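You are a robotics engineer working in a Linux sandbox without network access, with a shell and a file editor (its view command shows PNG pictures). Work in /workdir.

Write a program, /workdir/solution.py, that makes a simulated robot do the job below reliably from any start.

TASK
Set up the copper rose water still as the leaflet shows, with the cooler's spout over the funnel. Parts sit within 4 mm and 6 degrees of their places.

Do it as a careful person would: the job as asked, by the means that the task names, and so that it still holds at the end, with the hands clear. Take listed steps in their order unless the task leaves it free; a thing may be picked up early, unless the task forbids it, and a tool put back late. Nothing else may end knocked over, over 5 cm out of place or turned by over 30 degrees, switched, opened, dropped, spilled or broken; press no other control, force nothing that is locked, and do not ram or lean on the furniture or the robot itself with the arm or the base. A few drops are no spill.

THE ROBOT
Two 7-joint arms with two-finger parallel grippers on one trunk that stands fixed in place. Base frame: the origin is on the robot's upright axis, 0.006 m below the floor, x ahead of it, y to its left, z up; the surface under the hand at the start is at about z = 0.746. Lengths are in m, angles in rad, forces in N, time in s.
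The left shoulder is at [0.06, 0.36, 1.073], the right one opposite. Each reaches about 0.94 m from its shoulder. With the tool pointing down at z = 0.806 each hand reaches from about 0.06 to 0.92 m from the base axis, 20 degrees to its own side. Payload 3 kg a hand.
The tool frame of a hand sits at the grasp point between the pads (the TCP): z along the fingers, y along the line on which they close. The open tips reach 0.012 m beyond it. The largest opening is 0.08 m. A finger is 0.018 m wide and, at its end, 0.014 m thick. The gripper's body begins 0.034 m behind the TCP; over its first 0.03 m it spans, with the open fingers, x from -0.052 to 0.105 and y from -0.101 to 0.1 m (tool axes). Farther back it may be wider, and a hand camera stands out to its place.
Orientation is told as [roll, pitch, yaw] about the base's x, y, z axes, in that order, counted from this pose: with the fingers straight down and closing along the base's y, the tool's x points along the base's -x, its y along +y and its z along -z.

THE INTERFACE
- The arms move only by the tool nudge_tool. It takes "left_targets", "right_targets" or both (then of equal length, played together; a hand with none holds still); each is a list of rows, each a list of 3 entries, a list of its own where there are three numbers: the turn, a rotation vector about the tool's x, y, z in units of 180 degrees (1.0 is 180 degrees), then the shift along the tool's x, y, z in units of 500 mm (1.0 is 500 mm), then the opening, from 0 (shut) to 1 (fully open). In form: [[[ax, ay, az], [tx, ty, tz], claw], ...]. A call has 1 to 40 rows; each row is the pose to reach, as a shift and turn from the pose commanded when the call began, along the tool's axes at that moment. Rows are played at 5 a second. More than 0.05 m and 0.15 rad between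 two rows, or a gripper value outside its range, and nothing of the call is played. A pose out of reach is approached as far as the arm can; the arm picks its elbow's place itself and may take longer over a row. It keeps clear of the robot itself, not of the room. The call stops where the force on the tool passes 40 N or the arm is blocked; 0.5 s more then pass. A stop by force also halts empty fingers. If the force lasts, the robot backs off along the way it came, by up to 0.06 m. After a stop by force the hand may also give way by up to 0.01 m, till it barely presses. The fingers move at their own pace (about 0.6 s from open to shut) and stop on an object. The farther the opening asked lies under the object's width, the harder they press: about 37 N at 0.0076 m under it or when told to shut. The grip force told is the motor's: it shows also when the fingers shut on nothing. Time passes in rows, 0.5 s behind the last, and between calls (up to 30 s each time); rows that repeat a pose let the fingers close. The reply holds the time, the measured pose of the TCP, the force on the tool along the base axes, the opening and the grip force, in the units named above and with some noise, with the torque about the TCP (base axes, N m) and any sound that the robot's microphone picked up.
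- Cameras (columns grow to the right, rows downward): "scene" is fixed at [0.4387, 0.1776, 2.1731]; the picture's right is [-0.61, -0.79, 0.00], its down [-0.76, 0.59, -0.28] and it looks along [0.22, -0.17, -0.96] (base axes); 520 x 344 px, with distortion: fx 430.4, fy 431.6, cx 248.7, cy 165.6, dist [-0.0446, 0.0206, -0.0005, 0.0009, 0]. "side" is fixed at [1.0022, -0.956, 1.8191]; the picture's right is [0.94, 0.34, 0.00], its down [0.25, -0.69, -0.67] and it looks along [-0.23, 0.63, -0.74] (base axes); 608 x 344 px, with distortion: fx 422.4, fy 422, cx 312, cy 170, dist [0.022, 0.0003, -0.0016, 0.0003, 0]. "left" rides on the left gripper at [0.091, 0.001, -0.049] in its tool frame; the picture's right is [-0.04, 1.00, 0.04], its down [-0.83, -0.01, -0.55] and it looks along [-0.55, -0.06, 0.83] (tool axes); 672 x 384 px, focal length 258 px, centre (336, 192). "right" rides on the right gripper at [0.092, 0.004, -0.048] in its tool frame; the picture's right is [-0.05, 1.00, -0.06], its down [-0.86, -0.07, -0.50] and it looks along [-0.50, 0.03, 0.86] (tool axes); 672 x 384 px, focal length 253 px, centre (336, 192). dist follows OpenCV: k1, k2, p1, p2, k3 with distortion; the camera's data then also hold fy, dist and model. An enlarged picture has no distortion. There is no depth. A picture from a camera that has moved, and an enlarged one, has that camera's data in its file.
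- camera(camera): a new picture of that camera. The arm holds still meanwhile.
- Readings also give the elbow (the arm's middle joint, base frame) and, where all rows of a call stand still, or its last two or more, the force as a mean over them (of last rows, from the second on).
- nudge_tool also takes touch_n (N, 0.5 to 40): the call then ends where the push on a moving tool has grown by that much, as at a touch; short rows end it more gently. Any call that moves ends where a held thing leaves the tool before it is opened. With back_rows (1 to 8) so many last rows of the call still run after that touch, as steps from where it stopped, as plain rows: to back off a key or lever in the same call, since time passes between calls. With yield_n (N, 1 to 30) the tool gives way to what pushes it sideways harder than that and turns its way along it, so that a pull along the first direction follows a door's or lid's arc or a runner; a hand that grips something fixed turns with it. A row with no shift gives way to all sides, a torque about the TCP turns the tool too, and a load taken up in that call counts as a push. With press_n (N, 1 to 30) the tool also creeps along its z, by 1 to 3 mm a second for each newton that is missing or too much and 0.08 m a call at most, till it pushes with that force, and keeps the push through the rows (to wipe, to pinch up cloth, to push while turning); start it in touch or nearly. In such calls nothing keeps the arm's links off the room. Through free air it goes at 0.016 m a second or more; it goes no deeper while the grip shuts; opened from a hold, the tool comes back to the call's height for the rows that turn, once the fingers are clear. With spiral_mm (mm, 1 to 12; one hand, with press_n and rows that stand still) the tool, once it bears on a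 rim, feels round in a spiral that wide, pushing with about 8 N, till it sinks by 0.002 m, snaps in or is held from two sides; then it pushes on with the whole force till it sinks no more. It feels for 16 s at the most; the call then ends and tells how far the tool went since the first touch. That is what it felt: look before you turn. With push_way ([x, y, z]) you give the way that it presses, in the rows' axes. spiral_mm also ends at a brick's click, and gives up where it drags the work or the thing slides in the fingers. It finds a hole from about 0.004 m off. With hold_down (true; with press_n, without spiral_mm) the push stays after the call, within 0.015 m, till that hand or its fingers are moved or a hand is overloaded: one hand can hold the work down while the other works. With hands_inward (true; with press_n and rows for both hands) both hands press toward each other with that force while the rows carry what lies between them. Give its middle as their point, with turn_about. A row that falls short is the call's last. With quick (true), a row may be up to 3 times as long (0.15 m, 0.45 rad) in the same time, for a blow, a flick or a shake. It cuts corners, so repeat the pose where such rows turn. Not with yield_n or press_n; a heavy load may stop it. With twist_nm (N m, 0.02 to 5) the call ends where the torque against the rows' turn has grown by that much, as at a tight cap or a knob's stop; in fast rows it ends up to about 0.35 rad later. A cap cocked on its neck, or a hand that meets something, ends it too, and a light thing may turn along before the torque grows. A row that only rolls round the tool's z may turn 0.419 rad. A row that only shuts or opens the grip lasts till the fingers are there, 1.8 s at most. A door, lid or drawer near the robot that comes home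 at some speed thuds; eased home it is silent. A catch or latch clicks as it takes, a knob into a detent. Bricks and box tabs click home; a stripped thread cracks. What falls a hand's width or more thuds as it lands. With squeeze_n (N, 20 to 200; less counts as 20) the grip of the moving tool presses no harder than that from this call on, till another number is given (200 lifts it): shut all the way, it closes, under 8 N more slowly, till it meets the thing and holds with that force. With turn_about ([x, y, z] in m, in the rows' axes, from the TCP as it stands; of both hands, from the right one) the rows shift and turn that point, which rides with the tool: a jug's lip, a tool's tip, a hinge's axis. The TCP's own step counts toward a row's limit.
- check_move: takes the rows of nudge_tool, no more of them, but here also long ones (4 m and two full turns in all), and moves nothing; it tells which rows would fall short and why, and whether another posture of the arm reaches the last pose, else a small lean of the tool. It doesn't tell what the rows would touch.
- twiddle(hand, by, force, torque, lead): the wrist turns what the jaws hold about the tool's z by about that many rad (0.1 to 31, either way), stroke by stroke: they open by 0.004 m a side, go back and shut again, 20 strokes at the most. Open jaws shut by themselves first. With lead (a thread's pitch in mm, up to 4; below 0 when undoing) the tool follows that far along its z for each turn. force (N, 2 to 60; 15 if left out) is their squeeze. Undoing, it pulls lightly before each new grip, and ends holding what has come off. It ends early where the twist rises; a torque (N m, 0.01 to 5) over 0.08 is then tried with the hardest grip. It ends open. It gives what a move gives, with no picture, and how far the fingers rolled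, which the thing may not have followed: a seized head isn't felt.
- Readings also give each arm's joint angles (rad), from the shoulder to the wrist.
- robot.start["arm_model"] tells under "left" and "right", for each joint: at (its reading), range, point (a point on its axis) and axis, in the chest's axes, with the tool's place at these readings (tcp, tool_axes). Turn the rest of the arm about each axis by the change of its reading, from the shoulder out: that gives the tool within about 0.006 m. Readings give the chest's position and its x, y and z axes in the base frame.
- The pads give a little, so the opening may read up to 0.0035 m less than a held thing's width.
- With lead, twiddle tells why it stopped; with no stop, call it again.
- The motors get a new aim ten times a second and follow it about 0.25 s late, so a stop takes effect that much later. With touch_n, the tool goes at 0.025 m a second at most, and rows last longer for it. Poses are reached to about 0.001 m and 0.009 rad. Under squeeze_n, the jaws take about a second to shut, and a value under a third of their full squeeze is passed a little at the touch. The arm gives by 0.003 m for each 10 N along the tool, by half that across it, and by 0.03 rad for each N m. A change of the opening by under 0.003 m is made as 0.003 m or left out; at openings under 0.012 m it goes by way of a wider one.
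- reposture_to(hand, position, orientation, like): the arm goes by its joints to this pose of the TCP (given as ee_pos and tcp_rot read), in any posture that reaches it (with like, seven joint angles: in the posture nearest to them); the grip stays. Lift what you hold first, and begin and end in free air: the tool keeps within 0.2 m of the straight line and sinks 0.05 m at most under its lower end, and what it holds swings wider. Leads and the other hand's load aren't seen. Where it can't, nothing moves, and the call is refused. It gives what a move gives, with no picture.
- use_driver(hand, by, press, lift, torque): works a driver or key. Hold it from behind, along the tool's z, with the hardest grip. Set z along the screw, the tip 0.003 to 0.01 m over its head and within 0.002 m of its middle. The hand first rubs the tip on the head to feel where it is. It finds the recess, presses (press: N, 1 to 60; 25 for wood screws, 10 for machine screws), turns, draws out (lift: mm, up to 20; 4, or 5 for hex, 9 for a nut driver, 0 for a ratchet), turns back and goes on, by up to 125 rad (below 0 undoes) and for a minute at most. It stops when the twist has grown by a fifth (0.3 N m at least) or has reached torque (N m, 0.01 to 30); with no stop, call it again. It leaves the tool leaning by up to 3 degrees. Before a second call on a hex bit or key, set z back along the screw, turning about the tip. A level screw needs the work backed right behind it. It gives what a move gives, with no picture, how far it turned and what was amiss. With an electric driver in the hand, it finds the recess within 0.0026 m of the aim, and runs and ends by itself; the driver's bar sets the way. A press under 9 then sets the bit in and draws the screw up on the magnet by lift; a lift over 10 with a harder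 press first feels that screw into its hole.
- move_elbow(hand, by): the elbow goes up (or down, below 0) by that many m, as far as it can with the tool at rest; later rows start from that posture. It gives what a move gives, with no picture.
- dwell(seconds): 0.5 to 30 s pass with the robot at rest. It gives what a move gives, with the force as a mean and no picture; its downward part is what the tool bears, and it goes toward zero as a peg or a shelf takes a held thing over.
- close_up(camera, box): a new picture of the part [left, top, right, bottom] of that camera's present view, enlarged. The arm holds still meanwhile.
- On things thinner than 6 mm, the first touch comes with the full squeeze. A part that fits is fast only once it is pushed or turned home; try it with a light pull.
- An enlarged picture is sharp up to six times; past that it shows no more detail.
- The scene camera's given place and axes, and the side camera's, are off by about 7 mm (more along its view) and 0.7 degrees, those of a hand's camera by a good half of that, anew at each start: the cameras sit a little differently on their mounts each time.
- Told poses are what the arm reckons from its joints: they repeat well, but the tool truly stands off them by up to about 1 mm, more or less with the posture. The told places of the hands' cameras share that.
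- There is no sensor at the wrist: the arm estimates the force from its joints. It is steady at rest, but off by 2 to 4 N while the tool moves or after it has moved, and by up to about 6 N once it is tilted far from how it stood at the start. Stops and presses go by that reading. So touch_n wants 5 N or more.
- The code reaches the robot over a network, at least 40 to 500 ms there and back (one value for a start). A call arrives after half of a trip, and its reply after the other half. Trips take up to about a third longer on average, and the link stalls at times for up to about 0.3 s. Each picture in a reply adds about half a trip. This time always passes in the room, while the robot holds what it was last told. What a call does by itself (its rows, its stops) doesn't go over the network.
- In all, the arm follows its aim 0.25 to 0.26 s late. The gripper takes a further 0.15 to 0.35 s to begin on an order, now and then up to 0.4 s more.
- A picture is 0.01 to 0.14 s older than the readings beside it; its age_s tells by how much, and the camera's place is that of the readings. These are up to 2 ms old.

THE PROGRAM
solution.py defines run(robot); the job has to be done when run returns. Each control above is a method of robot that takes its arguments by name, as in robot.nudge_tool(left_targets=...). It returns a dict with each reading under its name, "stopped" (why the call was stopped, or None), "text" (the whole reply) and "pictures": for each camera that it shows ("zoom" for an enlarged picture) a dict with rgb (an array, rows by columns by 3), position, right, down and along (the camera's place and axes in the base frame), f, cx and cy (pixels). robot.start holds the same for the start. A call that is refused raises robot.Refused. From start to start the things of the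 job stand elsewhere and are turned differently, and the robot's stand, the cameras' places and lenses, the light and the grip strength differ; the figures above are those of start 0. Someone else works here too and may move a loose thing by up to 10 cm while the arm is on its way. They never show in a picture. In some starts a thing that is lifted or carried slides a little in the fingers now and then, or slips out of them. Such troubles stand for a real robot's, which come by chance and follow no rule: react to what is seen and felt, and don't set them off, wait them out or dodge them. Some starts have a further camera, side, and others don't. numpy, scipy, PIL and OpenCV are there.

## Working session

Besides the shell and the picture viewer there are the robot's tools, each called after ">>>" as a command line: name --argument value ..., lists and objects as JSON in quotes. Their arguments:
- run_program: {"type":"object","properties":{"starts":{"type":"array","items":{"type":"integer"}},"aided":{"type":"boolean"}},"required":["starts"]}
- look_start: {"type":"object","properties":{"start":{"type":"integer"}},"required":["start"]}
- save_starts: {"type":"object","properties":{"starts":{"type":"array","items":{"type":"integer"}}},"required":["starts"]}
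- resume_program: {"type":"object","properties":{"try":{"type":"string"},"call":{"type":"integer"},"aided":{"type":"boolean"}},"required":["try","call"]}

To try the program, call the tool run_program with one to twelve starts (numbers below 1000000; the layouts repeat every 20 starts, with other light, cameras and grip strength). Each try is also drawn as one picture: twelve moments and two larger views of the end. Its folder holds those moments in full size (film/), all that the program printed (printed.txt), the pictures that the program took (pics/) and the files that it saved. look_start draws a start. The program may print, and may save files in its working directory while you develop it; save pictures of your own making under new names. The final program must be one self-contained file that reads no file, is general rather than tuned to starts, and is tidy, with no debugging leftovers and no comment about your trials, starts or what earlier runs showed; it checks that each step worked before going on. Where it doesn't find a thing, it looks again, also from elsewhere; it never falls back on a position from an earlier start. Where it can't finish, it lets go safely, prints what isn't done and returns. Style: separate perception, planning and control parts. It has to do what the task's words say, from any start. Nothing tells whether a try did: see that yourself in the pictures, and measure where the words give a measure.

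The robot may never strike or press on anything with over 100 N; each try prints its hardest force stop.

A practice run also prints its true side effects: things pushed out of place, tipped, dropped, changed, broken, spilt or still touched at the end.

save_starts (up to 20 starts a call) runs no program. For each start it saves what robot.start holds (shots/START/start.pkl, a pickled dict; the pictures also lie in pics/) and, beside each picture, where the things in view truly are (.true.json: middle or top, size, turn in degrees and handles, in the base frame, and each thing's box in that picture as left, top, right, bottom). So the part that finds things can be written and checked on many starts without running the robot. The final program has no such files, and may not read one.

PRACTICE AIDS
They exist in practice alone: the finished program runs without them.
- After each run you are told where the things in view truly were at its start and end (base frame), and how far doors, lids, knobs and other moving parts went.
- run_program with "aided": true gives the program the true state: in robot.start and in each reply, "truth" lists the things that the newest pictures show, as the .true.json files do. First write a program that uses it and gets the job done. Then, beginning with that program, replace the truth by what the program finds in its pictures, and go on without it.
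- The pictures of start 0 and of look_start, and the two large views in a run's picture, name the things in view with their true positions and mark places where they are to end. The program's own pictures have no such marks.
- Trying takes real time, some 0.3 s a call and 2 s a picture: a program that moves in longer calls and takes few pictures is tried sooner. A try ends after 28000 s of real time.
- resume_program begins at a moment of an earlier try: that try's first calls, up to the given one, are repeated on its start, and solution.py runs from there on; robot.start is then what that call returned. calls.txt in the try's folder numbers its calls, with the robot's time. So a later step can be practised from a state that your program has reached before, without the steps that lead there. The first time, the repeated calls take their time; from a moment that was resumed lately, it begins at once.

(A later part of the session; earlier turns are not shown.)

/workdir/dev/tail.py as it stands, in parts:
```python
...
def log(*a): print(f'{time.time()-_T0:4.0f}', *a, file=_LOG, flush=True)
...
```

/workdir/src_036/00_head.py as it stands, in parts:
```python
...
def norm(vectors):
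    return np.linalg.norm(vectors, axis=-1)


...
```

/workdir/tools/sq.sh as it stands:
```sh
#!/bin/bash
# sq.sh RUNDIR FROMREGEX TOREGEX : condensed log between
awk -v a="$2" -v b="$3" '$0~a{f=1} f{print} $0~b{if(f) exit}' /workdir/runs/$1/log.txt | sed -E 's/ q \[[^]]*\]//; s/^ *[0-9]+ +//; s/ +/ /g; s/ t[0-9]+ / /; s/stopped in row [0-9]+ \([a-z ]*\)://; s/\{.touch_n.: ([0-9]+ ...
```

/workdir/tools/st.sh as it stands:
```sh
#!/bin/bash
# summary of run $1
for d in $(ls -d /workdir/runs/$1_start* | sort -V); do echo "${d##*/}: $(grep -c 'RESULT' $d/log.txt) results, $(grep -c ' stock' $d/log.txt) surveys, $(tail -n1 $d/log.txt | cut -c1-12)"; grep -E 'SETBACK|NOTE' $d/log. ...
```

```bash
cd /workdir; tools/st.sh 037 | grep -v "not found" | awk '/fallen.*PIPE/{if(++n>6) next} 1' | sed -E 's/ +/ /g' | cut -c1-110; grep -h "RESULT sieve" runs/037*/log.txt| cut -c1-60; tools/sq.sh 037_start79 "== pipe" "stock" | grep -v "posture" | awk '/SETBACK/{f=1} !f||!/^mv/||/thud/'
```

```text
037_start68: 17 results, 4 surveys, 1182 end
 196 NOTE SLIPOUT burner c70 [732.5 127.8 793.9]
 196 SETBACK the burner slipped out of the fingers
 272 NOTE fallen #7 BURNER q 0.86 [732.5 126.7 762.6] tilt 0
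 305 load #14 q 0.94 rot [ 0.9 0.8 -0. ] foot [ 0.1 0.4 -5.9] tilt [ 0.8 -0.7] NOTE burner slid
 627 SETBACK the petal sieve is not where it was
 709 NOTE fallen #83 PETALS q 0.66 [ 691. -377.4 769. ] tilt 0
037_start75: 18 results, 3 surveys, 1134 end
 438 SETBACK the boiler is not where it was
 529 NOTE fallen #61 BOILER q 0.78 [917.2 332.8 772.6] tilt 0
037_start78: 18 results, 4 surveys, 1347 end
 473 SETBACK the boiler is not where it was
 574 NOTE fallen #56 BOILER q 0.72 [771.9 387.5 782.6] tilt 0
 648 NOTE SLIPOUT sieve plate c316 [679.6 62.3 851. ]
 648 SETBACK the sieve plate slipped out of the fingers
 728 NOTE fallen #72 PLATE q 0.83 [682.3 60.6 782.9] tilt 0
037_start79: 17 results, 11 surveys, 4075 end
 927 load #135 q 0.86 rot [-10.5 -0.9 0.1] foot [ 1.4 -17.3 -2.2] tilt [-1. 10.6] NOTE pipe slid
 936 load #136 q 0.87 rot [-2.5 -0.5 0.9] foot [ 0.2 -4.3 -1.9] tilt [-0.5 2.5] NOTE pipe slid
 968 SETBACK the pipe is not where it was
1071 NOTE fallen #146 PIPE q 0.56 [814.7 -39. 971.5] tilt 12
1112 NOTE fallen #147 PIPE q 0.00 [ 59. 0. 781.5] tilt 0
1150 NOTE fallen #148 PIPE q 0.00 [ 59. 0. 781.5] tilt 0
1194 NOTE fallen #149 PIPE q 0.41 [826.5 -88.8 816.5] tilt 69
1238 NOTE fallen #150 PIPE q 0.00 [ 59. 0. 781.5] tilt 0
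1264 SETBACK the pipe is not where it was
1367 NOTE fallen #159 PIPE q 0.00 [ 59. 0. 781.5] tilt 0
037_start86: 18 results, 2 surveys, 1204 end
1053 load #135 q 0.75 rot [-1.9 0.2 0.2] foot [ 0.3 -3.3 1. ] tilt [-0. 1.7] NOTE pipe slid
037_start97: 17 results, 3 surveys, 1227 end
 496 SETBACK the sieve plate is not where it was
 578 NOTE fallen #59 PLATE q 0.89 [590.9 56.3 777.4] tilt 0
1086 load #139 q 0.92 rot [ 0.3 -1.4 -2.1] foot [ 4. -0.1 -0.8] tilt [-1.4 -0.4] NOTE pipe slid
037_start124: 20 results, 4 surveys, 1439 end
 972 NOTE SLIPOUT coil c554 [ 771.8 -339.2 884. ]
 972 SETBACK the right hand was stopped on its way
1053 NOTE fallen #141 COIL q 0.74 [ 764.6 -391. 780.3] tilt 0
1124 NOTE SLIPOUT pipe c638 [743.6 26.9 948.5]
1124 SETBACK the right hand was stopped on its way
037_start200: 17 results, 4 surveys, 1381 end
 325 load #22 q 0.95 rot [ 0.1 0. -0. ] foot [ 0.7 -0. -19.2] tilt [ 0. -0.1] NOTE second leg slid
 460 SETBACK the boiler is not where it was
 564 NOTE fallen #52 BOILER q 0.81 [675.4 395.3 780.3] tilt 0
1048 NOTE SLIPOUT coil c545 [746.7 323.5 854.3]
1049 SETBACK the coil slipped out of the fingers
1140 NOTE fallen #132 COIL q 0.74 [746.3 321.9 786.7] tilt 0
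 559   RESULT sieve plate off [ 1.3  0.9 -0.1] tilt 0.2 yaw 
 663   RESULT sieve plate off [-0.4 -0.5 -0.1] tilt 0.4 yaw 
 558   RESULT sieve plate off [ 0.4 -1.1  0.1] tilt 0.2 yaw 
 632   RESULT sieve plate off [ 0.4 -0.1  0.5] tilt 0.1 yaw 
 779   RESULT sieve plate off [-0.8 -0.7  0.7] tilt 0.3 yaw 
 514   RESULT sieve plate off [ 1.7 -0.2 -0.8] tilt 0.4 yaw 
 543   RESULT sieve plate off [-0.4  1.2 -0.7] tilt 0.3 yaw 
 624   RESULT sieve plate off [-0.   1.8 -0.5] tilt 0.5 yaw 
== pipe right hold 0 cost 5.7 pitch,yaw [ 48. 118.6] 
mv c498 r n14 [ 740.8 -108.9 1045.7] [ -0.1 23.3 -35.2] F [ 0.7 -1. 0.7] w 80.1 
mv c499 r n14 [ 784.7 -75.8 1012.8] [ 0.1 48.1 -84.6] F [0. 0.6 3. ] w 80.1 
mv c501 r n7 [ 832.8 -76.9 1012.7] [ -0.1 48.1 -84.6] F [-1. -1. 1.5] w 80.1 
fit #129 dome 2 q 0.83 d [-0.5 -0.2 -0.9] at [810.6 17.4 947.9] tilt [-0.1 -0.2] yaw 156.3
mv c503 r n11 [ 795.4 -195.6 974.6] [ 0.1 48.1 -84.6] F [-0.5 -0.3 0.1] w 80.1 
mv c505 r n7 [ 846. -193.2 974.1] [ 0.1 48.1 -84.6] F [-0.9 1.3 2.2] w 80.1 
fit #130 coil 2 q 0.81 d [-0.2 0.3 -0.2] at [ 822.1 -101.6 924.7] tilt [ 0.3 -0. ] yaw -23.6
mv c508 r n20 [ 674.8 -249.3 974.2] [ 0.5 48.1 32.7] F [ 0.2 -1.2 0. ] w 80.1 
mv c509 r n20 [ 832.4 -263.2 891.1] [ 0. 48. 118.5] F [-0.2 0. -0.1] w 80.1 
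fit #131 pipe 1 q 0.85 d [ 0.1 -1. -1.1] at [ 882.1 -355.6 784.2] tilt [0. 0.] yaw 118.6
mv c511 r n10 [ 890.1 -370.6 883.1] [ 0. 48. 118.5] F [ 0.1 1.5 -1.5] w 30.4 
fit #132 pipe 1 q 0.84 d [-0.5 1.1 -0.8] at [ 881.6 -354.5 783.4] tilt [0. 0.] yaw 118.3
mv c514 r n14 T10 [ 889.9 -369.9 832.3] [ 0. 48. 118.5] F [ 1.4 -0.5 -1.7] w 30.4 
fit #133 pipe 1 q 0.81 d [-0.2 0.1 -0.3] at [ 881.4 -354.3 783.1] tilt [0. 0.] yaw 118.6
mv c516 r n5 [ 889.9 -369.8 832.3] [ 0. 48. 118.5] F [ 1.4 -0.6 -1.5] w 12.3 
mv c517 r n11 [ 889.6 -369.4 876.8] [ 0. 48. 118.5] F [ 1.2 -1.5 -4. ] w 12.3 
load #134 q 0.85 rot [-0.2 -0.2 -0.1] foot [ 0.3 -0.5 0.1] tilt [-0.2 0.2] 
mv c519 r n21 [ 662.2 -167.1 892.6] [-0.1 48. -4.5] F [ 0. -2.6 0.2] w 12.3 
mv c520 r n20 [ 814.8 -24.6 1061.2] [ 0.2 47.6 -84.3] F [-0.5 0. 4.6] w 12.3 
load #135 q 0.86 rot [-10.5 -0.9 0.1] foot [ 1.4 -17.3 -2.2] tilt [-1. 10.6] NOTE pipe slid
mv c522 r n10 T7 [ 814.7 -25. 1036.9] [ 0.5 58.4 -84.2] F [-1.7 0.2 1.2] w 12.3 
mv c523 r n16 T7 [ 814.9 -25.4 1024.6] [ 0.4 58.3 -84.2] F [-1.9 -0.2 0.3] w 12.3 STOP  the force on the tool change
load #136 q 0.87 rot [-2.5 -0.5 0.9] foot [ 0.2 -4.3 -1.9] tilt [-0.5 2.5] NOTE pipe slid
mv c525 r n9 T14 [ 814.8 -25.8 1022.3] [ 1.3 58.8 -83.6] F [-1.4 1. 2.6] w 12.3 STOP  the force on the tool changed
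RELEASE off [1. 0.2 2.8] F [-1.4 1. 2.6]
mv c526 r n5 [ 814.7 -25.9 1022.3] [ 1.3 58.8 -83.6] F [-1.4 1.4 1.8] w 23.4 
mv c528 r n10 [ 814.8 -26.1 1061.7] [ 1.3 58.8 -83.6] F [-1.3 1.1 1. ] w 23.4 
mv c529 r n12 [ 826.6 -155.8 1014.1] [ 1.3 58.8 -83.6] F [-0.8 -2.7 2.7] w 23.4 
fit #137 pipe 2 q 0.65 d [-1. -5.5 0.4] at [815.3 -47.7 974.8] tilt [-2.9 -1.2] yaw -85.1
RESULT pipe off [ 2. -4.4 1.5] tilt 3.2 yaw -0.6 q 0.65
plan #138
== pipe right hold 0 cost 3.1 pitch,yaw [-21.2 25. ] 
mv c531 r n14 [ 739.5 -111.4 1074.4] [ 0.4 17.1 -24. ] F [-0.6 -1.3 0.9] w 79.8 
mv c532 r n14 [ 826.5 -14.3 1074.3] [ 0. -18.1 25.5] F [-1. 1.1 -0.8] w 79.8 
mv c534 r n8 [ 795.3 47.9 1074.5] [ 0. -18.1 25.5] F [ 0.4 -0.4 -0.2] w 79.8 
fit #139 dome 2 q 0.84 d [-0.1 0.3 0.5] at [810.5 17.7 948.3] tilt [-0. -0.1] yaw 156.3
mv c536 r n14 [ 842.5 -131. 1036.9] [ 0. -18.1 25.5] F [-0.5 0.3 -0.8] w 79.8 
mv c538 r n8 [ 812. -68. 1051.9] [ 0. -18.1 25.5] F [ 1.7 -0.5 1.3] w 79.8 
fit #140 coil 2 q 0.78 d [-0.1 -0.9 0.6] at [ 822. -102.5 925.3] tilt [ 0.5 -0.1] yaw -23.6
mv c541 r n7 [ 797.4 -56.2 1093.4] [ -0.1 -21.1 25. ] F [-0.7 -1.1 1.8] w 79.8 
fit #141 pipe 1 q 0.40 d [-1.2 -0.6 0.5] at [814.1 -48.2 975.3] tilt [-2.9 -1.2] yaw -85.3
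SETBACK the pipe is not where it was
gone 0.55 burner #143
gone 0.55 pipe #144
gone 0.5 pipe #145
stock #145 scale 0.9446 level 0.7342 missing ['pipe']
```

```bash
cd /workdir/dev; python fits.py 037_start79 2 135 136 137 141 | tail -n 3; cd ..; awk '/fallen #150/{f=1} /fallen #159/{f=0} f' runs/037_start79/log.txt | sed -E 's/ q \[[^]]*\]//; s/^ *[0-9]+ +//; s/ +/ /g; s/ t[0-9]+ / /' | awk '/SETBACK/{f=1} !f||!/^mv/||/thud/' | cut -c1-140; grep -n thud runs/037_start79/log.txt | cut -c1-60
```

```text
NOTE fallen #150 PIPE q 0.00 [ 59. 0. 781.5] tilt 0
plan #151
== pipe right hold 0 cost 3.7 pitch,yaw [ 25.8 196.8] 
mv c629 r n14 [ 624.7 -198.2 1194.1] [-0.1 -4.7 45.3] F [0.2 1.1 0.9] w 79.8 
mv c630 r n14 [ 450.4 -362.4 1328.1] [ 0.3 -0.3 0.2] F [2.1 0.7 0.5] w 79.8 
mv c631 r n4 {'touch_n': 15} [ 450.2 -359.4 1330.8] [0. 0.3 0.2] F [ 1.2 -1.6 0.7] w 79.8 
posture c632 [ 450.3 -360.4 1329.7] 
mv c633 r n20 [ 617.8 -139.3 1180.4] [ 0. 10.4 118.5] F [ 0.6 -1.2 1.1] w 79.8 
mv c634 r n19 [ 740.9 23.4 1055.9] [ 0.2 18.3 -154.7] F [-1.8 1.8 0.2] w 79.8 
mv c635 r n4 {'touch_n': 15} [ 739.6 22.9 1053.6] [ -0.2 17.9 -154.3] F [0.5 0.3 0.8] w 79.8 
mv c637 r n8 [ 770.5 -40.1 1053.4] [ -0.2 17.9 -154.3] F [0.3 0.4 1.5] w 79.8 
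fit #152 dome 2 q 0.86 d [0.1 0.3 0.2] at [810.6 17.9 948.5] tilt [-0.1 -0.3] yaw 156.3
mv c639 r n9 [ 752. -97. 1015.3] [ -0.2 17.9 -154.3] F [-1.2 2. 1.8] w 79.8 
mv c641 r n8 [ 782.5 -159.7 1015. ] [ -0.2 17.9 -154.3] F [0.4 0.3 0.5] w 79.8 
mv c642 r n4 {'touch_n': 15} [ 781.9 -161.1 1016.2] [ -0.2 17.9 -154.3] F [-0.3 0.1 1.2] w 79.8 
fit #153 coil 2 q 0.81 d [ 0.5 1.7 -0.8] at [ 822.5 -100.8 924.5] tilt [ 0.5 -0. ] yaw -23.6
mv c644 r n10 [ 750.8 -79.8 1065.5] [ -9.7 25.7 -163.3] F [-1.4 -0.8 1. ] w 79.8 
fit #154 pipe 1 q 0.41 d [-8. -6.2 -1.8] at [806.7 -45.1 969.7] tilt [ -4.4 -11. ] yaw -88.9
SETBACK the pipe is not where it was
gone 0.55 burner #156
gone 0.55 pipe #157
gone 0.5 pipe #158
stock #158 scale 0.9446 level 0.7342 missing ['pipe']
leads pipe [ 805. -117. 761.] [ 882. -354.6 785.3] [816.5 -41.4 974.6] [780. -73. 781.5] [775. -2. 781.5] [815. -67. 761.] [775. -38. 802.3]
posture c677 [ 450.2 360.3 1329.7] 
579:1127      mv c601 t1436 r n19  [ 786.5 -113.9  954.8] [-
```

View /workdir/pics/m.png

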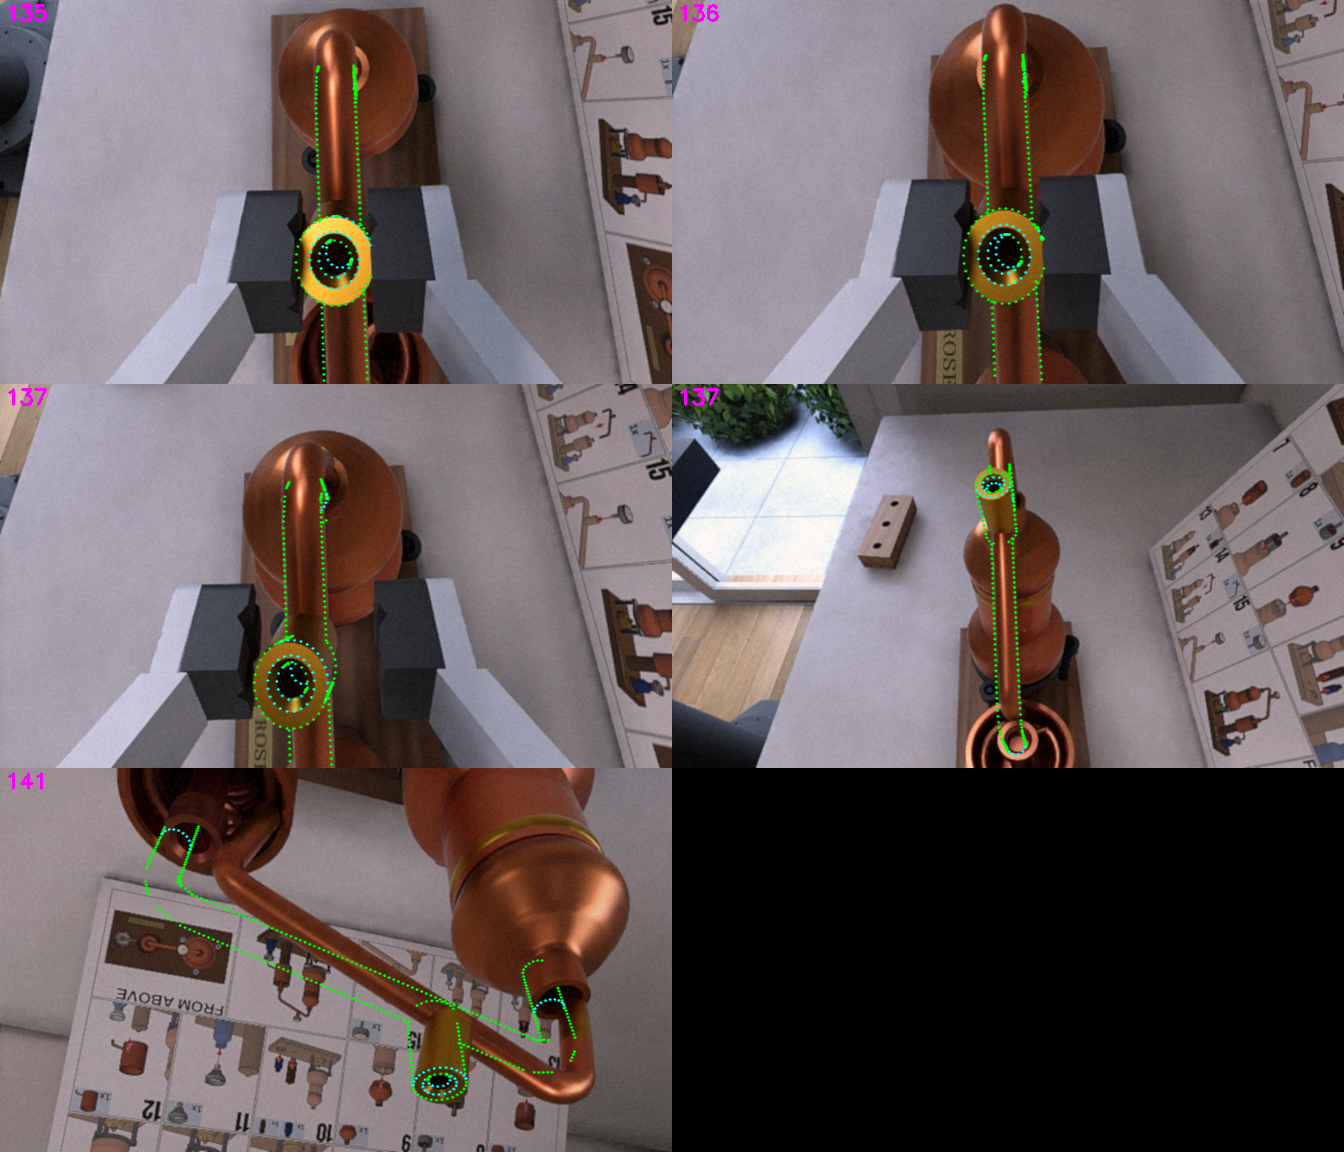

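```bash
cd /workdir; sed -n 1,71p src/10_solids.py; sed -n 108,123p src/10_solids.py; sed -n 140,163p src/10_solids.py; cat src/40_search.py
```

```text
# ======================================================================================
# Models: solids
# ======================================================================================
# Each solid tells the edges that it shows to an eye (points, directions, and whether
# an edge is an outline rather than a crease) and how far points lie outside it.


def line_edge(start, end, step, outline):
    count = max(1, int(norm(end - start) / step + 0.37))
    share = (np.arange(count)[:, None] + 0.5) / count
    return (start + share * (end - start), np.tile(unit(end - start), (count, 1)),
            np.full(count, outline))


def circle_edge(centre, radius, step):
    count = max(10, int(2 * np.pi * radius / step))
    angle = (np.arange(count) + 0.5) * 2 * np.pi / count
    outward = np.stack([np.cos(angle), np.sin(angle), np.zeros(count)], 1)
    return centre + radius * outward, np.cross(UP, outward), outward


def joined(edges):
    return tuple(np.concatenate(column) for column in zip(*edges))


def extent(solids):
    return np.min([solid.low for solid in solids], 0), np.max([solid.high for solid in solids], 0)


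class Lathe:
    """A turned solid, given by its closed (radius, height) section, anticlockwise."""

    def __init__(self, section, at=(0, 0)):
        self.section = np.array(section, float) * MM
        self.at = np.array([*at, 0.0]) * MM
        radius = self.section[:, 0].max()
        self.low = self.at + [-radius, -radius, self.section[:, 1].min()]
        self.high = self.at + [radius, radius, self.section[:, 1].max()]

    def edges(self, eye, step):
        sides = unit(np.roll(self.section, -1, 0) - self.section)
        toward = eye - self.at
        bearing, away = np.arctan2(toward[1], toward[0]), norm(toward[:2]) + 1e-9
        found = []
        for i, (radius, height) in enumerate(self.section):
            if radius == 0:
                continue
            points, along, outward = circle_edge(self.at + height * UP, radius, step)
            front = [np.sum((eye - points) * (dz * outward - dr * UP), 1) > 0
                     for dr, dz in (sides[i - 1], sides[i])]
            outline = front[0] != front[1]
            keep = outline | (front[0] & (sides[i - 1] @ sides[i] < 0.74))
            found.append((points[keep], along[keep], outline[keep]))
            dr, dz = sides[i]
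            graze = (radius + dr / dz * (toward[2] - height)) / away if abs(dz) > 0.05 else 1
            if abs(graze) < 1:
                ends = self.section[[i, (i + 1) % len(sides)]]
                for angle in bearing + np.arccos(graze) * np.array([-1, 1]):
                    line = self.at + ends @ [[np.cos(angle), np.sin(angle), 0], UP]
                    found.append(line_edge(*line, step, True))
        return joined(found)

    @cached_property
    def _distance_table(self):
        cell, rim = 0.2 * MM, 15
        corners = (self.section - [0, self.low[2]]) / cell + [0, rim]
        solid = np.zeros(corners.max(0).astype(int)[::-1] + rim, np.uint8)
        cv2.fillPoly(solid, [np.round(corners).astype(np.int32)], 1)
        table = ndimage.distance_transform_edt(1 - solid) - ndimage.distance_transform_edt(solid)
        return (table + solid) * cell, cell, rim

class Tube:
    """A round tube along a path of (x, z) points."""

    def __init__(self, path, radius):
        self.path = np.insert(np.array(path, float), 1, 0, axis=1) * MM
        self.radius = radius * MM
        self.low = self.path.min(0) - self.radius * (1 - UP)
        self.high = self.path.max(0) + self.radius

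    def edges(self, eye, step):
        found = []
        for start, end in zip(self.path, self.path[1:]):
            aside = self.radius * unit(np.cross(end - start, eye - start))
            found += [line_edge(start + s, end + s, step, True) for s in (aside, -aside)]
        return joined(found)

    def __init__(self, *solids, lugs=(), colour="warm", period=0, lies=(90,)):
        self.solids, self.colour = (*solids, *lugs), colour
        self.lugs = Shape(*lugs) if lugs else None
        self.period, self.lies = period * DEG, np.multiply(lies, DEG)
        self.low, self.high = extent(self.solids)
        self.middle = np.mean(extent(solids), 0)
        self.radius = norm(np.maximum(self.high - self.middle, self.middle - self.low))

    def edges(self, eye, step):
        return joined(solid.edges(eye, step) for solid in self.solids)

    def hides(self, points, eye):
        """Which of the points the shape hides from the eye."""
        hidden = np.zeros(len(points), bool)
        ray = unit(eye - points) + 1e-12
        for solid in self.solids:
            cuts = np.array([(solid.low - points) / ray, (solid.high - points) / ray])
            enter, leave = np.maximum(cuts.min(0).max(1), 0), cuts.max(0).min(1)
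            test = np.flatnonzero((leave > enter + 0.3 * MM) & ~hidden)
            depth = enter[test, None] + (leave - enter)[test, None] * np.linspace(0, 1, 48) ** 1.4
            walk = points[test, None] + depth[..., None] * ray[test, None]
            hidden[test] = (solid.distance(walk) < -0.3 * MM).any(1)
        return hidden

# ======================================================================================
# Perception: searching for things
# ======================================================================================


def count_edges(views, body, shifts, slack, others=()):
    """For each shift of the body, how many of its edge points show nearby, and how many should."""
    found, total = np.zeros(len(shifts)), np.zeros(len(shifts))
    step = norm(body.shape.high - body.shape.low) / 20
    for view in views:
        pixel = view.pixel_size(body.middle)
        if not view.shows(view.project(body.middle), -10 * step / pixel):
            continue
        points, _, normals, outline = view.trace(body, step, others)
        way = np.round(np.arctan2(normals[:, 1], normals[:, 0]) / np.pi * View.DIRECTIONS)
        rows, columns = view.lookup(shifts[:, None] + body.outer(points))
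        response = view.response(int(2 ** np.clip(np.round(np.log2(slack / pixel)), 0, 3)))
        weight = view.unscreened[rows, columns] * np.where(outline, 1, 0.4)
        found += np.sum(weight * response[way.astype(int) % View.DIRECTIONS, rows, columns], 1)
        total += weight.sum(1)
    return found / 255, total


def edge_scores(views, body, shifts, slack, others=()):
    found, total = count_edges(views, body, shifts, slack, others)
    return found / (total + 10)


def ranked(views, bodies, shifts, slack, others=()):
    """Each body at its best shift, with its score, the best first."""
    results = []
    for body in bodies:
        scores = edge_scores(views, body, shifts, slack, others)
        results.append((body.shifted(shifts[scores.argmax()]), scores.max()))
    return sorted(results, key=lambda result: -result[1])


def clarity_of(views, body, others=()):
    """The share of the body's edges that the pictures show just where it is."""
    return edge_scores(views, body, np.zeros((1, 3)), MM, others)[0]


def shows_turn(body):
    """Whether the body looks different when it is turned about the upright."""
    return bool(body.shape.period) or abs(body.pose[2, 2]) < 0.99


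def turned_copies(body, step=10 * DEG):
    """The body in every turn about the upright through its middle that looks different."""
    period = body.shape.period if abs(body.pose[2, 2]) > 0.99 else 2 * np.pi
    return [body.turned(yaw * UP) for yaw in np.arange(0, max(period, step) - 1e-6, step)]


def fallen_copies(body, leans=(0,)):
    """A standing body in every way that it may come to rest, lying flat or propped up by the leans."""
    tilts = [tilt + lean for tilt in body.shape.lies for lean in leans]
    return [copy for tilt in (0, *tilts) for copy in turned_copies(body.tipped(tilt))]


def levelled(body):
    """A round body, spun about its axis till its x axis is level; any other as it is."""
    return body if body.shape.period else body.spun(np.arctan2(-body.pose[2, 0], body.pose[2, 1]))


def lug_evidence(views, body, others):
    """How many more edges show at the body's lugs than chance would put there."""
    found, total = count_edges(views, body.lugs, np.zeros((1, 3)), MM, (body, *others))
    return found[0] - 0.4 * total[0]


def find_spin(views, body, others):
    """The body, spun about its axis if the pictures clearly show its lugs elsewhere."""
    if not body.shape.lugs:
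        return body
    copies = [body.spun(angle) for angle in np.arange(0, body.shape.period, 2.5 * DEG)]
    evidence = np.array([lug_evidence(views, copy, others) for copy in copies])
    return copies[evidence.argmax()] if evidence.max() > evidence[0] + 3 else body


def fit_freely(views, body, others):
    """Fits a body that may be well off in place and lean; also gives the share of it found."""
    for angle, slack in ((12 * DEG, 4 * MM), (6 * DEG, 2 * MM), (3 * DEG, MM)):
        shifts, best = grid(*[np.arange(-2, 3) * slack] * 3), 0
        turns = angle * np.vstack([np.zeros(3), np.eye(3), -np.eye(3)])
        for _ in range(4):
            body, score = ranked(views, map(body.turned, turns), shifts, slack, others)[0]
            if score < best + 0.005:
                break
            best = score
    return fit_body(views, find_spin(views, body, others), [2 * MM] * 3, [0.03] * 3, 3 * MM, others)


def find_fallen(views, body, place, others, possible):
    """A body that stands, lies or leans near the place in a possible way, and the share of it found."""
    copies = [copy.shifted(place - copy.middle) for copy in fallen_copies(body, (0, -25 * DEG, 25 * DEG))]
    shifts = grid(np.arange(-5, 6), np.arange(-5, 6), np.arange(-7, 8)) * 4 * MM
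    guesses = []
    for guess, _ in ranked(views, copies, shifts, 4 * MM, others):
        if all(angle_between(guess.pose[:3, 2], other.pose[:3, 2]) > 25 * DEG for other in guesses):
            guesses.append(guess)
    on_table = body.shifted((place - body.middle) * (1 - UP))
    on_table = ranked(views, turned_copies(on_table), spread_over(0.03, 2 * MM), 2 * MM, others)[0][0]
    fits = [fit_freely(views, guess, others) for guess in (on_table, *guesses[:4])]
    best = levelled(max(fits, key=lambda fit: fit[1])[0])
    fits.append(fit_freely(views, best.turned(np.pi * best.pose[:3, 0]), others))
    fits = [(levelled(found), quality) for found, quality in fits
            if possible(found) and (len(body.shape.lies) or found.pose[2, 2] > 0)]
    return max(fits, key=lambda fit: fit[1], default=(body, 0.0))


def find_in_hand(view, body, tool):
    """A held body that may have slid, swung or twisted between the pads, and the share of it found."""
    pivot = tool @ frame(PAD_MIDDLE * UP)
    pivot = frame(pivot[:3, 3], np.arctan2(-tool[0, 1], tool[1, 1]))
    axis = frame(pivot[:3, 3] - body.origin) @ body.pose
    twists = np.arange(-4, 5) * 2.5 * DEG if body.shape.period and not body.shape.lugs else [0]
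    swings = [body.at(pivot @ displaced(np.eye(4), 0, (0, angle * DEG, 0)) @ inverse(pivot)
                      @ axis @ frame(yaw=twist) @ inverse(axis) @ body.pose)
              for angle in (0, -3, 3, -6, 6, -10, 10, -15, 15) for twist in twists]
    slides = grid(np.arange(-4, 5), [0], np.arange(-40, 6)) * MM @ pivot[:3, :3].T
    guesses = [guess for guess, _ in ranked([view], swings, slides, MM)[:2]]
    turn = (0.006, 0.02, 0.02 if shows_turn(body) else 0)
    fits = [fit_body([view], guess, (MM, MM, MM), turn, 2 * MM, pivot=pivot) for guess in (body, *guesses)]
    return max(fits, key=lambda fit: fit[1] + 0.02 * (fit is fits[0]))


def find_swivel(view, body, pivot):
    """A body that may have turned about the upright through the pivot."""
    turns = [body.at(frame(pivot, yaw * DEG) @ frame(-pivot) @ body.pose) for yaw in range(-28, 29)]
    return ranked([view], turns, spread_over(3 * MM, MM), 2 * MM)[0][0]


def find_table(views, height):
    guesses = [Body(TABLE, frame((0.52, -0.05, height), yaw * DEG)) for yaw in range(-16, 17, 2)]
    table = ranked(views, guesses, spread_over(0.18, 0.012), 10 * MM)[0][0]
    return fit_body(views, table, (0.01, 0.01, 0.005), (0, 0, 0.03), 20 * MM)


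def find_leaflet(views, table):
    lean = displaced(np.eye(4), 0, (0, -LEAFLET_LEAN, 0))
    guesses = [Body(LEAFLET, table.pose @ frame((0.45, 0, 0), yaw * DEG) @ lean, 1.1)
               for yaw in range(-21, 22, 3)]
    places = grid(np.arange(-0.13, 0.13, 0.006), np.arange(-0.3, 0.3, 0.04), [0])
    pose = ranked(views, guesses, places, 5 * MM)[0][0].pose
    guesses = [Body(LEAFLET, pose, scale) for scale in np.arange(0.95, 1.35, 0.03)]
    places = grid(np.arange(-0.012, 0.013, 0.004), np.arange(-0.08, 0.08, 0.004), [0])
    return ranked(views, guesses, places, 3 * MM)[0][0]


class Survey:
    """What wide views from several sides tell about the things on the table."""
    CELL, LAYER = 4 * MM, 8 * MM
    XS, YS = np.arange(0.38, 1.08, CELL), np.arange(-0.82, 0.76, CELL)
    COLOURS = ("warm", "brass", "blue", "dark", "red", "other")

    def __init__(self, views, table):
        self.views, self.table = views, table
        self.maps = [self._colour_map(view) for view in views]
        self._layers = {}

    def _colour_map(self, view):
        """How well each pixel fits each colour, taking the table's as neutral."""
        tones = np.log(view.smooth - 25) @ View.TONES
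        samples = view.lookup(self.table.outer(spread_over(1, 0.02) * [0.2, 0.58, 0] + [0.22, 0, 0]))
        tones -= np.median(tones[samples][view.unscreened[samples] > 0], 0)
        light, vivid = tones[..., 0], np.hypot(tones[..., 1], tones[..., 2])
        hue = np.arctan2(tones[..., 2], tones[..., 1]) / DEG
        warm = ramp(vivid, 0.15, 0.3) * ramp(abs(hue - 55), 55, 40)
        brass = warm * ramp(hue, 45, 58)
        blue = ramp(vivid, 0.2, 0.4) * ramp(abs(hue + 122), 45, 30)
        dark = ramp(light, -0.3, -0.55) * ramp(vivid, 0.5, 0.35)
        busy = ramp(view.response(4).max(0) / 255, 0.3, 0.7)
        other = busy * (1 - 0.5 * np.maximum(warm, blue))
        red = cv2.dilate(ramp(vivid, 0.4, 0.7) * ramp(abs(hue), 38, 28), np.ones((9, 9)))
        red = np.maximum(red, 0.7 * other)
        return np.dstack([warm, brass, blue, dark, red, other]).astype(np.float16)

    def layer(self, colour, height):
        """Over the table at one height: the share of the views that see the colour there."""
        level = int(max(height - self.table.origin[2], 0) / self.LAYER)
        if level not in self._layers:
            points = grid(self.XS, self.YS, [self.table.origin[2] + (level + 0.5) * self.LAYER])
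            votes, count = np.zeros((len(points), len(self.COLOURS)), np.float32), 0.3
            for view, colours in zip(self.views, self.maps):
                pixels = view.lookup(points)
                seen = view.unscreened[pixels][:, None]
                votes, count = votes + colours[pixels] * seen, count + seen
            self._layers[level] = np.float16(votes / count).T.reshape(-1, len(self.XS), len(self.YS))
        return self._layers[level][self.COLOURS.index(colour)].astype(np.float32)

    def _relief(self, others):
        """Over each cell, how high the others stand; beyond the table there is no room at all."""
        relief = np.full((len(self.XS), len(self.YS)), np.inf)
        for body in (self.table, *others):
            cells = (body.filling[:, 1::-1] - [self.YS[0], self.XS[0]]) / self.CELL
            cv2.fillConvexPoly(relief, cv2.convexHull(np.int32(cells + 0.5)),
                               np.percentile(body.filling[:, 2], 85))
        return relief

    def _likely_places(self, bodies, others, count, near):
        """Copies of the bodies where their colour is and the others are not."""
        relief, places = self._relief(others), []
        away = 0 if near is None else np.hypot(self.XS[:, None] - near[0], self.YS - near[1])
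        for body in bodies:
            points = body.filling[:60] - body.middle * (1 - UP)
            share = np.mean([np.roll(self.layer(body.shape.colour, point[2]) * (relief < point[2]),
                                     -np.round(0.9 * point[:2] / self.CELL).astype(int), (0, 1))
                             for point in points], 0) * (1 - 0.3 * ramp(away, 0.05, 0.3))
            for i, j in np.argwhere((share == cv2.dilate(share, np.ones((9, 9)))) & (share > 0.25)):
                places.append((share[i, j], body, np.array([self.XS[i], self.YS[j], 0])))
        chosen, taken = [], np.zeros((0, 3))
        for share, body, place in sorted(places, key=lambda place: -place[0]):
            if len(chosen) < count and np.sum(norm(taken - place) < 0.03) < min(count // 3, 25):
                chosen.append((body.shifted(place - body.middle * (1 - UP)), share))
                taken = np.vstack([taken, place])
        return chosen

    def leads(self, bodies, others, count, slack=3 * MM, near=None):
        """Copies of the bodies where colour and edges fit, with the colour's share; the best first."""
        results = []
        for guess, share in self._likely_places(bodies, others, count, near):
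            (guess, score), = ranked(self.views, [guess], spread_over(15 * MM, slack), slack)
            results.append((guess, share, score * share))
        return [result[:2] for result in sorted(results, key=lambda result: -result[2])]

    def find(self, body, others=(), slack=3 * MM):
        """The body at the place and turn on the table that fit it best, and its score."""
        copies, fits = turned_copies(body), []
        for guess, share in self.leads(copies, others, 12 + len(copies), slack)[:3]:
            turn = (0, 0, 0.1 * (len(copies) > 1))
            guess, _ = fit_body(self.views, guess, (0.005, 0.005, 0), turn, 2 * slack, others)
            fits.append((guess, share * clarity_of(self.views, guess, others)))
        body, score = max(fits, key=lambda fit: fit[1], default=(body, 0.0))
        return find_spin(self.views, body, others), score
```

```bash
cd /workdir; cat src/30_fit.py; grep "leads" runs/037_start79/log.txt | sed -E 's/ +/ /g' | cut -c1-260 | head -4; cat dev/fits.py
```

```text
# ======================================================================================
# Perception: pictures, and fitting models to their edges
# ======================================================================================

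SEEN = 0.45  # the share of a body's outline that must be found to trust its fit


class View:
    """A picture with its camera's pose (x right, y down, z ahead)."""
    DIRECTIONS = 12
    BLACK = 40
    TONES = np.array([[1 / 3, 1.5, 0.5], [1 / 3, -1.5, 0.5], [1 / 3, 0, -1]], np.float32)

    def __init__(self, picture, mount=np.eye(4), screens=()):
        axes = np.stack([picture["right"], picture["down"], picture["along"]], 1)
        self.told = frame(picture["position"])
        self.told[:3, :3] = Rotation.from_matrix(axes).as_matrix()
        self.pose = self.told @ mount
        self.rgb = np.ascontiguousarray(picture["rgb"], np.uint8)
        self.size = np.array(self.rgb.shape[1::-1])
        self.focal = picture["f"]
        self.centre = np.array([picture["cx"], picture["cy"]]) - 0.5
        self.screens = tuple(screens)
        self._responses = {}

    @property
    def eye(self):
        return self.pose[:3, 3]

    def project(self, points, pose=None):
        pose = self.pose if pose is None else pose
        local = (points - pose[:3, 3]) @ pose[:3, :3]
        return self.centre + self.focal * local[..., :2] / np.maximum(local[..., 2:], 1e-3)

    def shows(self, pixels, margin=2):
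        return np.all((pixels >= margin) & (pixels <= self.size - 1 - margin), -1)

    def pixel_size(self, point):
        """How long a pixel is at the point's depth."""
        return max((point - self.eye) @ self.pose[:3, 2], 0.03) / self.focal

    @cached_property
    def smooth(self):
        return cv2.GaussianBlur(self.rgb.astype(np.float32), (0, 0), 0.7) + self.BLACK

    @cached_property
    def unscreened(self):
        """1 where the picture shows the room, 0 where the hand or its load may hide it."""
        mask = np.zeros(self.rgb.shape[:2], np.uint8)
        for body in self.screens:
            for solid in body.shape.solids:
                corners = self.project(body.outer(grid(*zip(solid.low, solid.high))))
                cv2.fillConvexPoly(mask, cv2.convexHull(corners.astype(np.int32)), 1)
        return np.pad(1 - cv2.dilate(mask, np.ones((21, 21)))[1:-1, 1:-1], 1)

    def lookup(self, points):
        """The row and column at which each point shows, held within the picture."""
        pixels = np.clip(self.project(points) + 0.5, 0, self.size - 1).astype(int)
        return pixels[..., 1], pixels[..., 0]

    def response(self, slack):
        """For each direction, how clearly an edge passes within slack pixels (0 to 255)."""
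        if slack not in self._responses:
            tones = cv2.GaussianBlur(np.log(self.smooth) @ self.TONES, (0, 0), 0.3 + 0.3 * slack)
            dx, dy = (cv2.Sobel(tones, -1, *order, scale=1 / 8) for order in ((1, 0), (0, 1)))
            cos, sin = (dx * dx - dy * dy).sum(2), (2 * dx * dy).sum(2)
            power = np.hypot(cos, sin) + 1e-12
            clarity = power / (power + (0.04 / (1 + 0.25 * slack)) ** 2)
            spread = cv2.getStructuringElement(cv2.MORPH_ELLIPSE, (2 * slack + 1,) * 2)
            maps = []
            for angle in np.arange(self.DIRECTIONS, dtype=np.float32) * 2 * np.pi / self.DIRECTIONS:
                agree = np.maximum(cos * np.cos(angle) + sin * np.sin(angle), 0) / power
                maps.append(cv2.GaussianBlur(cv2.dilate(clarity * agree ** 4, spread),
                                             (0, 0), 0.3 + 0.5 * slack))
            self._responses[slack] = np.uint8(255 * np.array(maps))
        return self._responses[slack]

    def trace(self, body, step, others=()):
        """A body's visible edges: points of its shape, pixels, normals and outline flags."""
        points, along, outline = body.visible_edges(self.eye, step, (*self.screens, *others))
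        pixels = self.project(body.outer(points))
        run = self.project(body.outer(points + 0.1 * MM * along)) - pixels
        return points, pixels, unit(run[:, ::-1] * [1, -1]), outline


class EdgeMatch:
    """A body's edge points in one view, each with the picture's edges that pass near it."""

    def __init__(self, view, body, reach, others=()):
        self.view, self.pixel = view, view.pixel_size(body.middle)
        span = int(reach / self.pixel) + 4
        traced = view.trace(body, np.clip(5 * self.pixel, MM, 4 * MM), others)
        keep = view.shows(traced[1], 4)
        self.points, self.pixels, self.normals, self.outline = (c[keep] for c in traced)
        self.offsets = self.strengths = np.zeros((0, 1))
        if keep.any():
            self._find_edges(span)

    def _find_edges(self, span):
        steps = np.arange(-span - 2, span + 3)
        across = self.pixels[:, None] + steps[:, None] * self.normals[:, None]
        beside = self.normals[:, None, ::-1] * [1, -1]
        profile = np.mean([cv2.remap(self.view.smooth, (across + k * beside).astype(np.float32),
                                     None, cv2.INTER_LINEAR, borderMode=cv2.BORDER_REPLICATE)
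                           for k in (-2, -1, 0, 1, 2)], 0)
        rise, level = (profile[:, 2:] - profile[:, :-2]) / 2, profile[:, 2:-2]
        before, here, after = (norm(slope / level @ View.TONES)
                               for slope in (rise[:, :-2], rise[:, 1:-1], rise[:, 2:]))
        peaks = np.where((here > before) & (here >= after) & (here > 0.010), here, 0)
        place = steps[2:-2] + 0.5 * (before - after) / np.minimum(before - 2 * here + after, -1e-9)
        best = np.argsort(-peaks, 1)[:, :6]
        peaks = np.take_along_axis(peaks, best, 1)
        self.strengths = peaks ** 2 / (peaks ** 2 + 0.022 ** 2)
        self.offsets = np.where(peaks > 0, np.take_along_axis(place, best, 1), 1e3)

    def shift(self, body, camera=None):
        """How far each point has moved along its normal, in pixels."""
        moved = self.view.project(body.outer(self.points), camera) - self.pixels
        return np.sum(moved * self.normals, 1)

    def nearest(self, shift, tolerance):
        """For each point, the way to its likeliest edge in pixels, and the trust in it."""
        gaps = self.offsets - shift[:, None]
        trust = self.strengths * np.exp(-0.5 * (gaps / max(tolerance / self.pixel, 0.9)) ** 2)
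        rows, best = np.arange(len(gaps)), trust.argmax(1)
        return gaps[rows, best], trust[rows, best]


def fit_edges(views, model, spread, reach, others=()):
    """Finds the parameters with which a model's edges lie on those of the pictures.

    model(parameters, view) gives a body and the camera's pose; spread tells how far each
    parameter may be from zero. Returns the parameters, their standard errors, and the
    share of the outline that was found.
    """
    spread = np.asarray(spread, float)
    free = np.diag(spread)[spread > 0]
    values, normal, found = np.zeros(len(free)), np.eye(len(free)), []
    for tolerance in np.geomspace(max(reach / 2, 0.4 * MM), 0.25 * MM, 4):
        matches = [EdgeMatch(view, _as_seen(view, *model(values @ free, view)), 3 * tolerance,
                             others) for view in views]
        for _ in range(6):
            normal, pull, found = np.eye(len(free)), -values, []
            for match in matches:
                shifts = [match.shift(*model((values + nudge) @ free, match.view))
                          for nudge in (0, *0.01 * np.eye(len(free)))]
                slopes = (np.array(shifts[1:]) - shifts[0]) / 0.01
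                gaps, trust = match.nearest(shifts[0], tolerance)
                weight = trust * np.where(match.outline, 1, 0.4)
                weight /= max(tolerance / match.pixel, 1.0) ** 2 * 4
                normal += (slopes * weight) @ slopes.T
                pull = pull + slopes @ (weight * gaps)
                found.append(match.nearest(shifts[0], 0.5 * MM)[1][match.outline])
            values = values + np.linalg.solve(normal, pull)
    found = np.concatenate(found)
    errors = np.sqrt(np.diag(np.linalg.inv(normal))) @ free
    return values @ free, errors, found.sum() / max(len(found), 50)


def _as_seen(view, body, camera):
    """The body that looks in the view as the given one would look from the given camera."""
    return body.at(view.pose @ inverse(camera) @ body.pose)


def fit_body(views, body, shift, turn, reach=2 * MM, others=(), pivot=None):
    """Refines a body's pose; shift and turn tell how far off it may be along a pivot's axes.

    Returns the body and the share of its outline that was found.
    """
    pivot = frame(body.middle) if pivot is None else pivot
    local = inverse(pivot) @ body.pose

    def model(values, view):
        return body.at(pivot @ displaced(np.eye(4), values[:3], values[3:]) @ local), view.pose

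    values, _, quality = fit_edges(views, model, [*shift, *turn], reach, others)
    return model(values, views[0])[0], quality
1030 leads pipe [816.2 -42.4 974.9] [ 882. -354.6 785.3] [ 805. -114. 761.] [780. -87. 781.5] [783. -32. 802.3] [787. 21. 761.] [833. -72. 761.] [775. -33. 761.] [ 867. -111. 761.] [828. 7. 761.] [ 820. -158. 761.] [800. 75. 761.] [837. -25. 802.3] [ 601. -369
1328 leads pipe [ 805. -117. 761.] [ 882. -354.6 785.3] [816.5 -41.4 974.6] [780. -73. 781.5] [775. -2. 781.5] [815. -67. 761.] [775. -38. 802.3] [828. 11. 761.] [861. -79. 761.] [ 795. -136. 802.3] [769. -37. 761.] [860. -49. 802.3] [ 868. -121. 761.] [801. 7
1669 leads pipe [778.7 -3. 797.5] [ 882. -354.6 785.3] [816.5 -41.4 974.6] [ 797. -115. 761.] [771. -69. 802.3] [810. -73. 761.] [787. 22. 761.] [792. -28. 761.] [861. -76. 761.] [831. 7. 761.] [797. 72. 761.] [ 820. -155. 761.] [891. -46. 761.] [ 623. -372. 7
1966 leads pipe [778.7 -3. 797.5] [ 882. -354.6 785.3] [816.5 -41.4 974.6] [ 808. -120. 761.] [780. -87. 781.5] [812. -73. 761.] [787. -45. 781.5] [787. 21. 761.] [865. -84. 761.] [828. 7. 761.] [799. 71. 761.] [840. -25. 802.3] [ 828. -160. 761.] [ 601. -369.
from core import *
import os
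def B_(t): return Body(globals()[t[0]],t[1],t[2])
def V_(run,d):
    v=View.__new__(View); v.rgb=np.ascontiguousarray(cv2.imread(f'{run}/v/{d["file"]}')[...,::-1]); v.size=np.array(v.rgb.shape[1::-1]); v.pose,v.told,v.focal,v.centre=d['pose'],d['told'],d['focal'],d['centre']; v.screens=tuple(map(B_,d['screens'])); v._responses={}; return v
def rundir(r): return glob.glob(f'/workdir/runs/{r}')[0] if '_' in r else sorted(glob.glob(f'/workdir/runs/*_start{r}'))[-1]
def fits(run): return pickle.load(open(run+'/fits.pkl','rb'))
if __name__=='__main__':
    run=rundir(sys.argv[1]); F,_=fits(run); ims=[]
    for a in sys.argv[3:]:
        i,_,k=a.partition(':'); f=F[int(i)]
        for d in (f['views'] if not k else [f['views'][int(j)] for j in k.split(',')]):
            v=V_(run,d); ims.append(draw(v,[B_(f['b'])],[B_(o) for o in f['others']]) if 'b' in f else v.rgb[...,::-1].copy())
            cv2.putText(ims[-1],a,(5,20),0,.7,(255,0,255),2)
    c=int(sys.argv[2]); cv2.imwrite('/workdir/pics/m.png',mont(ims,c,min(1,2.2/c)))
st0=pickle.load(open('/workdir/shots/0/start.pkl','rb'))
def S_(f):
    S=Scene({n:B_(b) for n,b in f['bodies'].items()},list(f['installed']),scale=f['scale'],level=f['level']); return S,Planner(S,{h:Linkage(h,st0) for h in SIDES})
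def step_(n): return next(s for s in STEPS if s.name==n)
```

```bash
cd /workdir; python - <<'E'
import re,numpy as np
for l in open('runs/037_start79/log.txt'):
    if 'leads' in l:
        P=np.array([[float(x) for x in m.split()] for m in re.findall(r'\[([^\]]*)\]',l)]); d=np.linalg.norm(P[:,:2]-[592,57],axis=1); print(len(P),d.argmin(),P[d.argmin()])
E
grep -l "leads" runs/*/log.txt | wc -l; ls dev; cd dev; python fits.py 037_start79 2 158:3,4,9,10
```

```text
19 5 [787.  21. 761.]
23 4 [775.   -2.  781.5]
25 22 [755.  -3. 761.]
22 0 [778.7  -3.  797.5]
22 0 [778.7  -3.  797.5]
25 6 [760.  15. 761.]
26 25 [755.  -3. 761.]
24 7 [762.   8. 761.]
22 6 [762.   8. 761.]
24 7 [760.  11. 761.]
71
Mleft.npy
Mright.npy
__pycache__
b1.py
base.py
board.py
boards.pkl
cal2.py
cal3.py
calib.py
core.py
crop.py
det.py
dims.py
dims2.py
dims3.py
drag.py
far.py
far2.py
ff.py
ff2.py
fits.py
hem.py
lay.py
leadb.py
leadc.py
leadd.py
lying.py
mem.out
neck.py
p1.py
p2.py
plan.out
plan.py
plan0.out
plan1.out
plate.py
r1.py
rk.py
roll.py
roll0.pkl
roll1.pkl
roll2.py
scene0.pkl
scene1.pkl
scene10.pkl
scene11.pkl
scene12.pkl
scene13.pkl
scene14.pkl
scene15.pkl
scene16.pkl
scene17.pkl
scene18.pkl
scene19.pkl
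scene2.pkl
scene3.pkl
scene4.pkl
scene5.pkl
scene6.pkl
scene7.pkl
scene8.pkl
scene9.pkl
slips.py
survey_run.py
t1.py
t2.py
t3.py
t4.py
t5.py
t6.py
tail.py
th.py
th2.py
th3.py
th4.py
top.py
tr.py
var.py
w3.py
w4.py
w5.py
w6.py
why.py
why2.py
x.py
```

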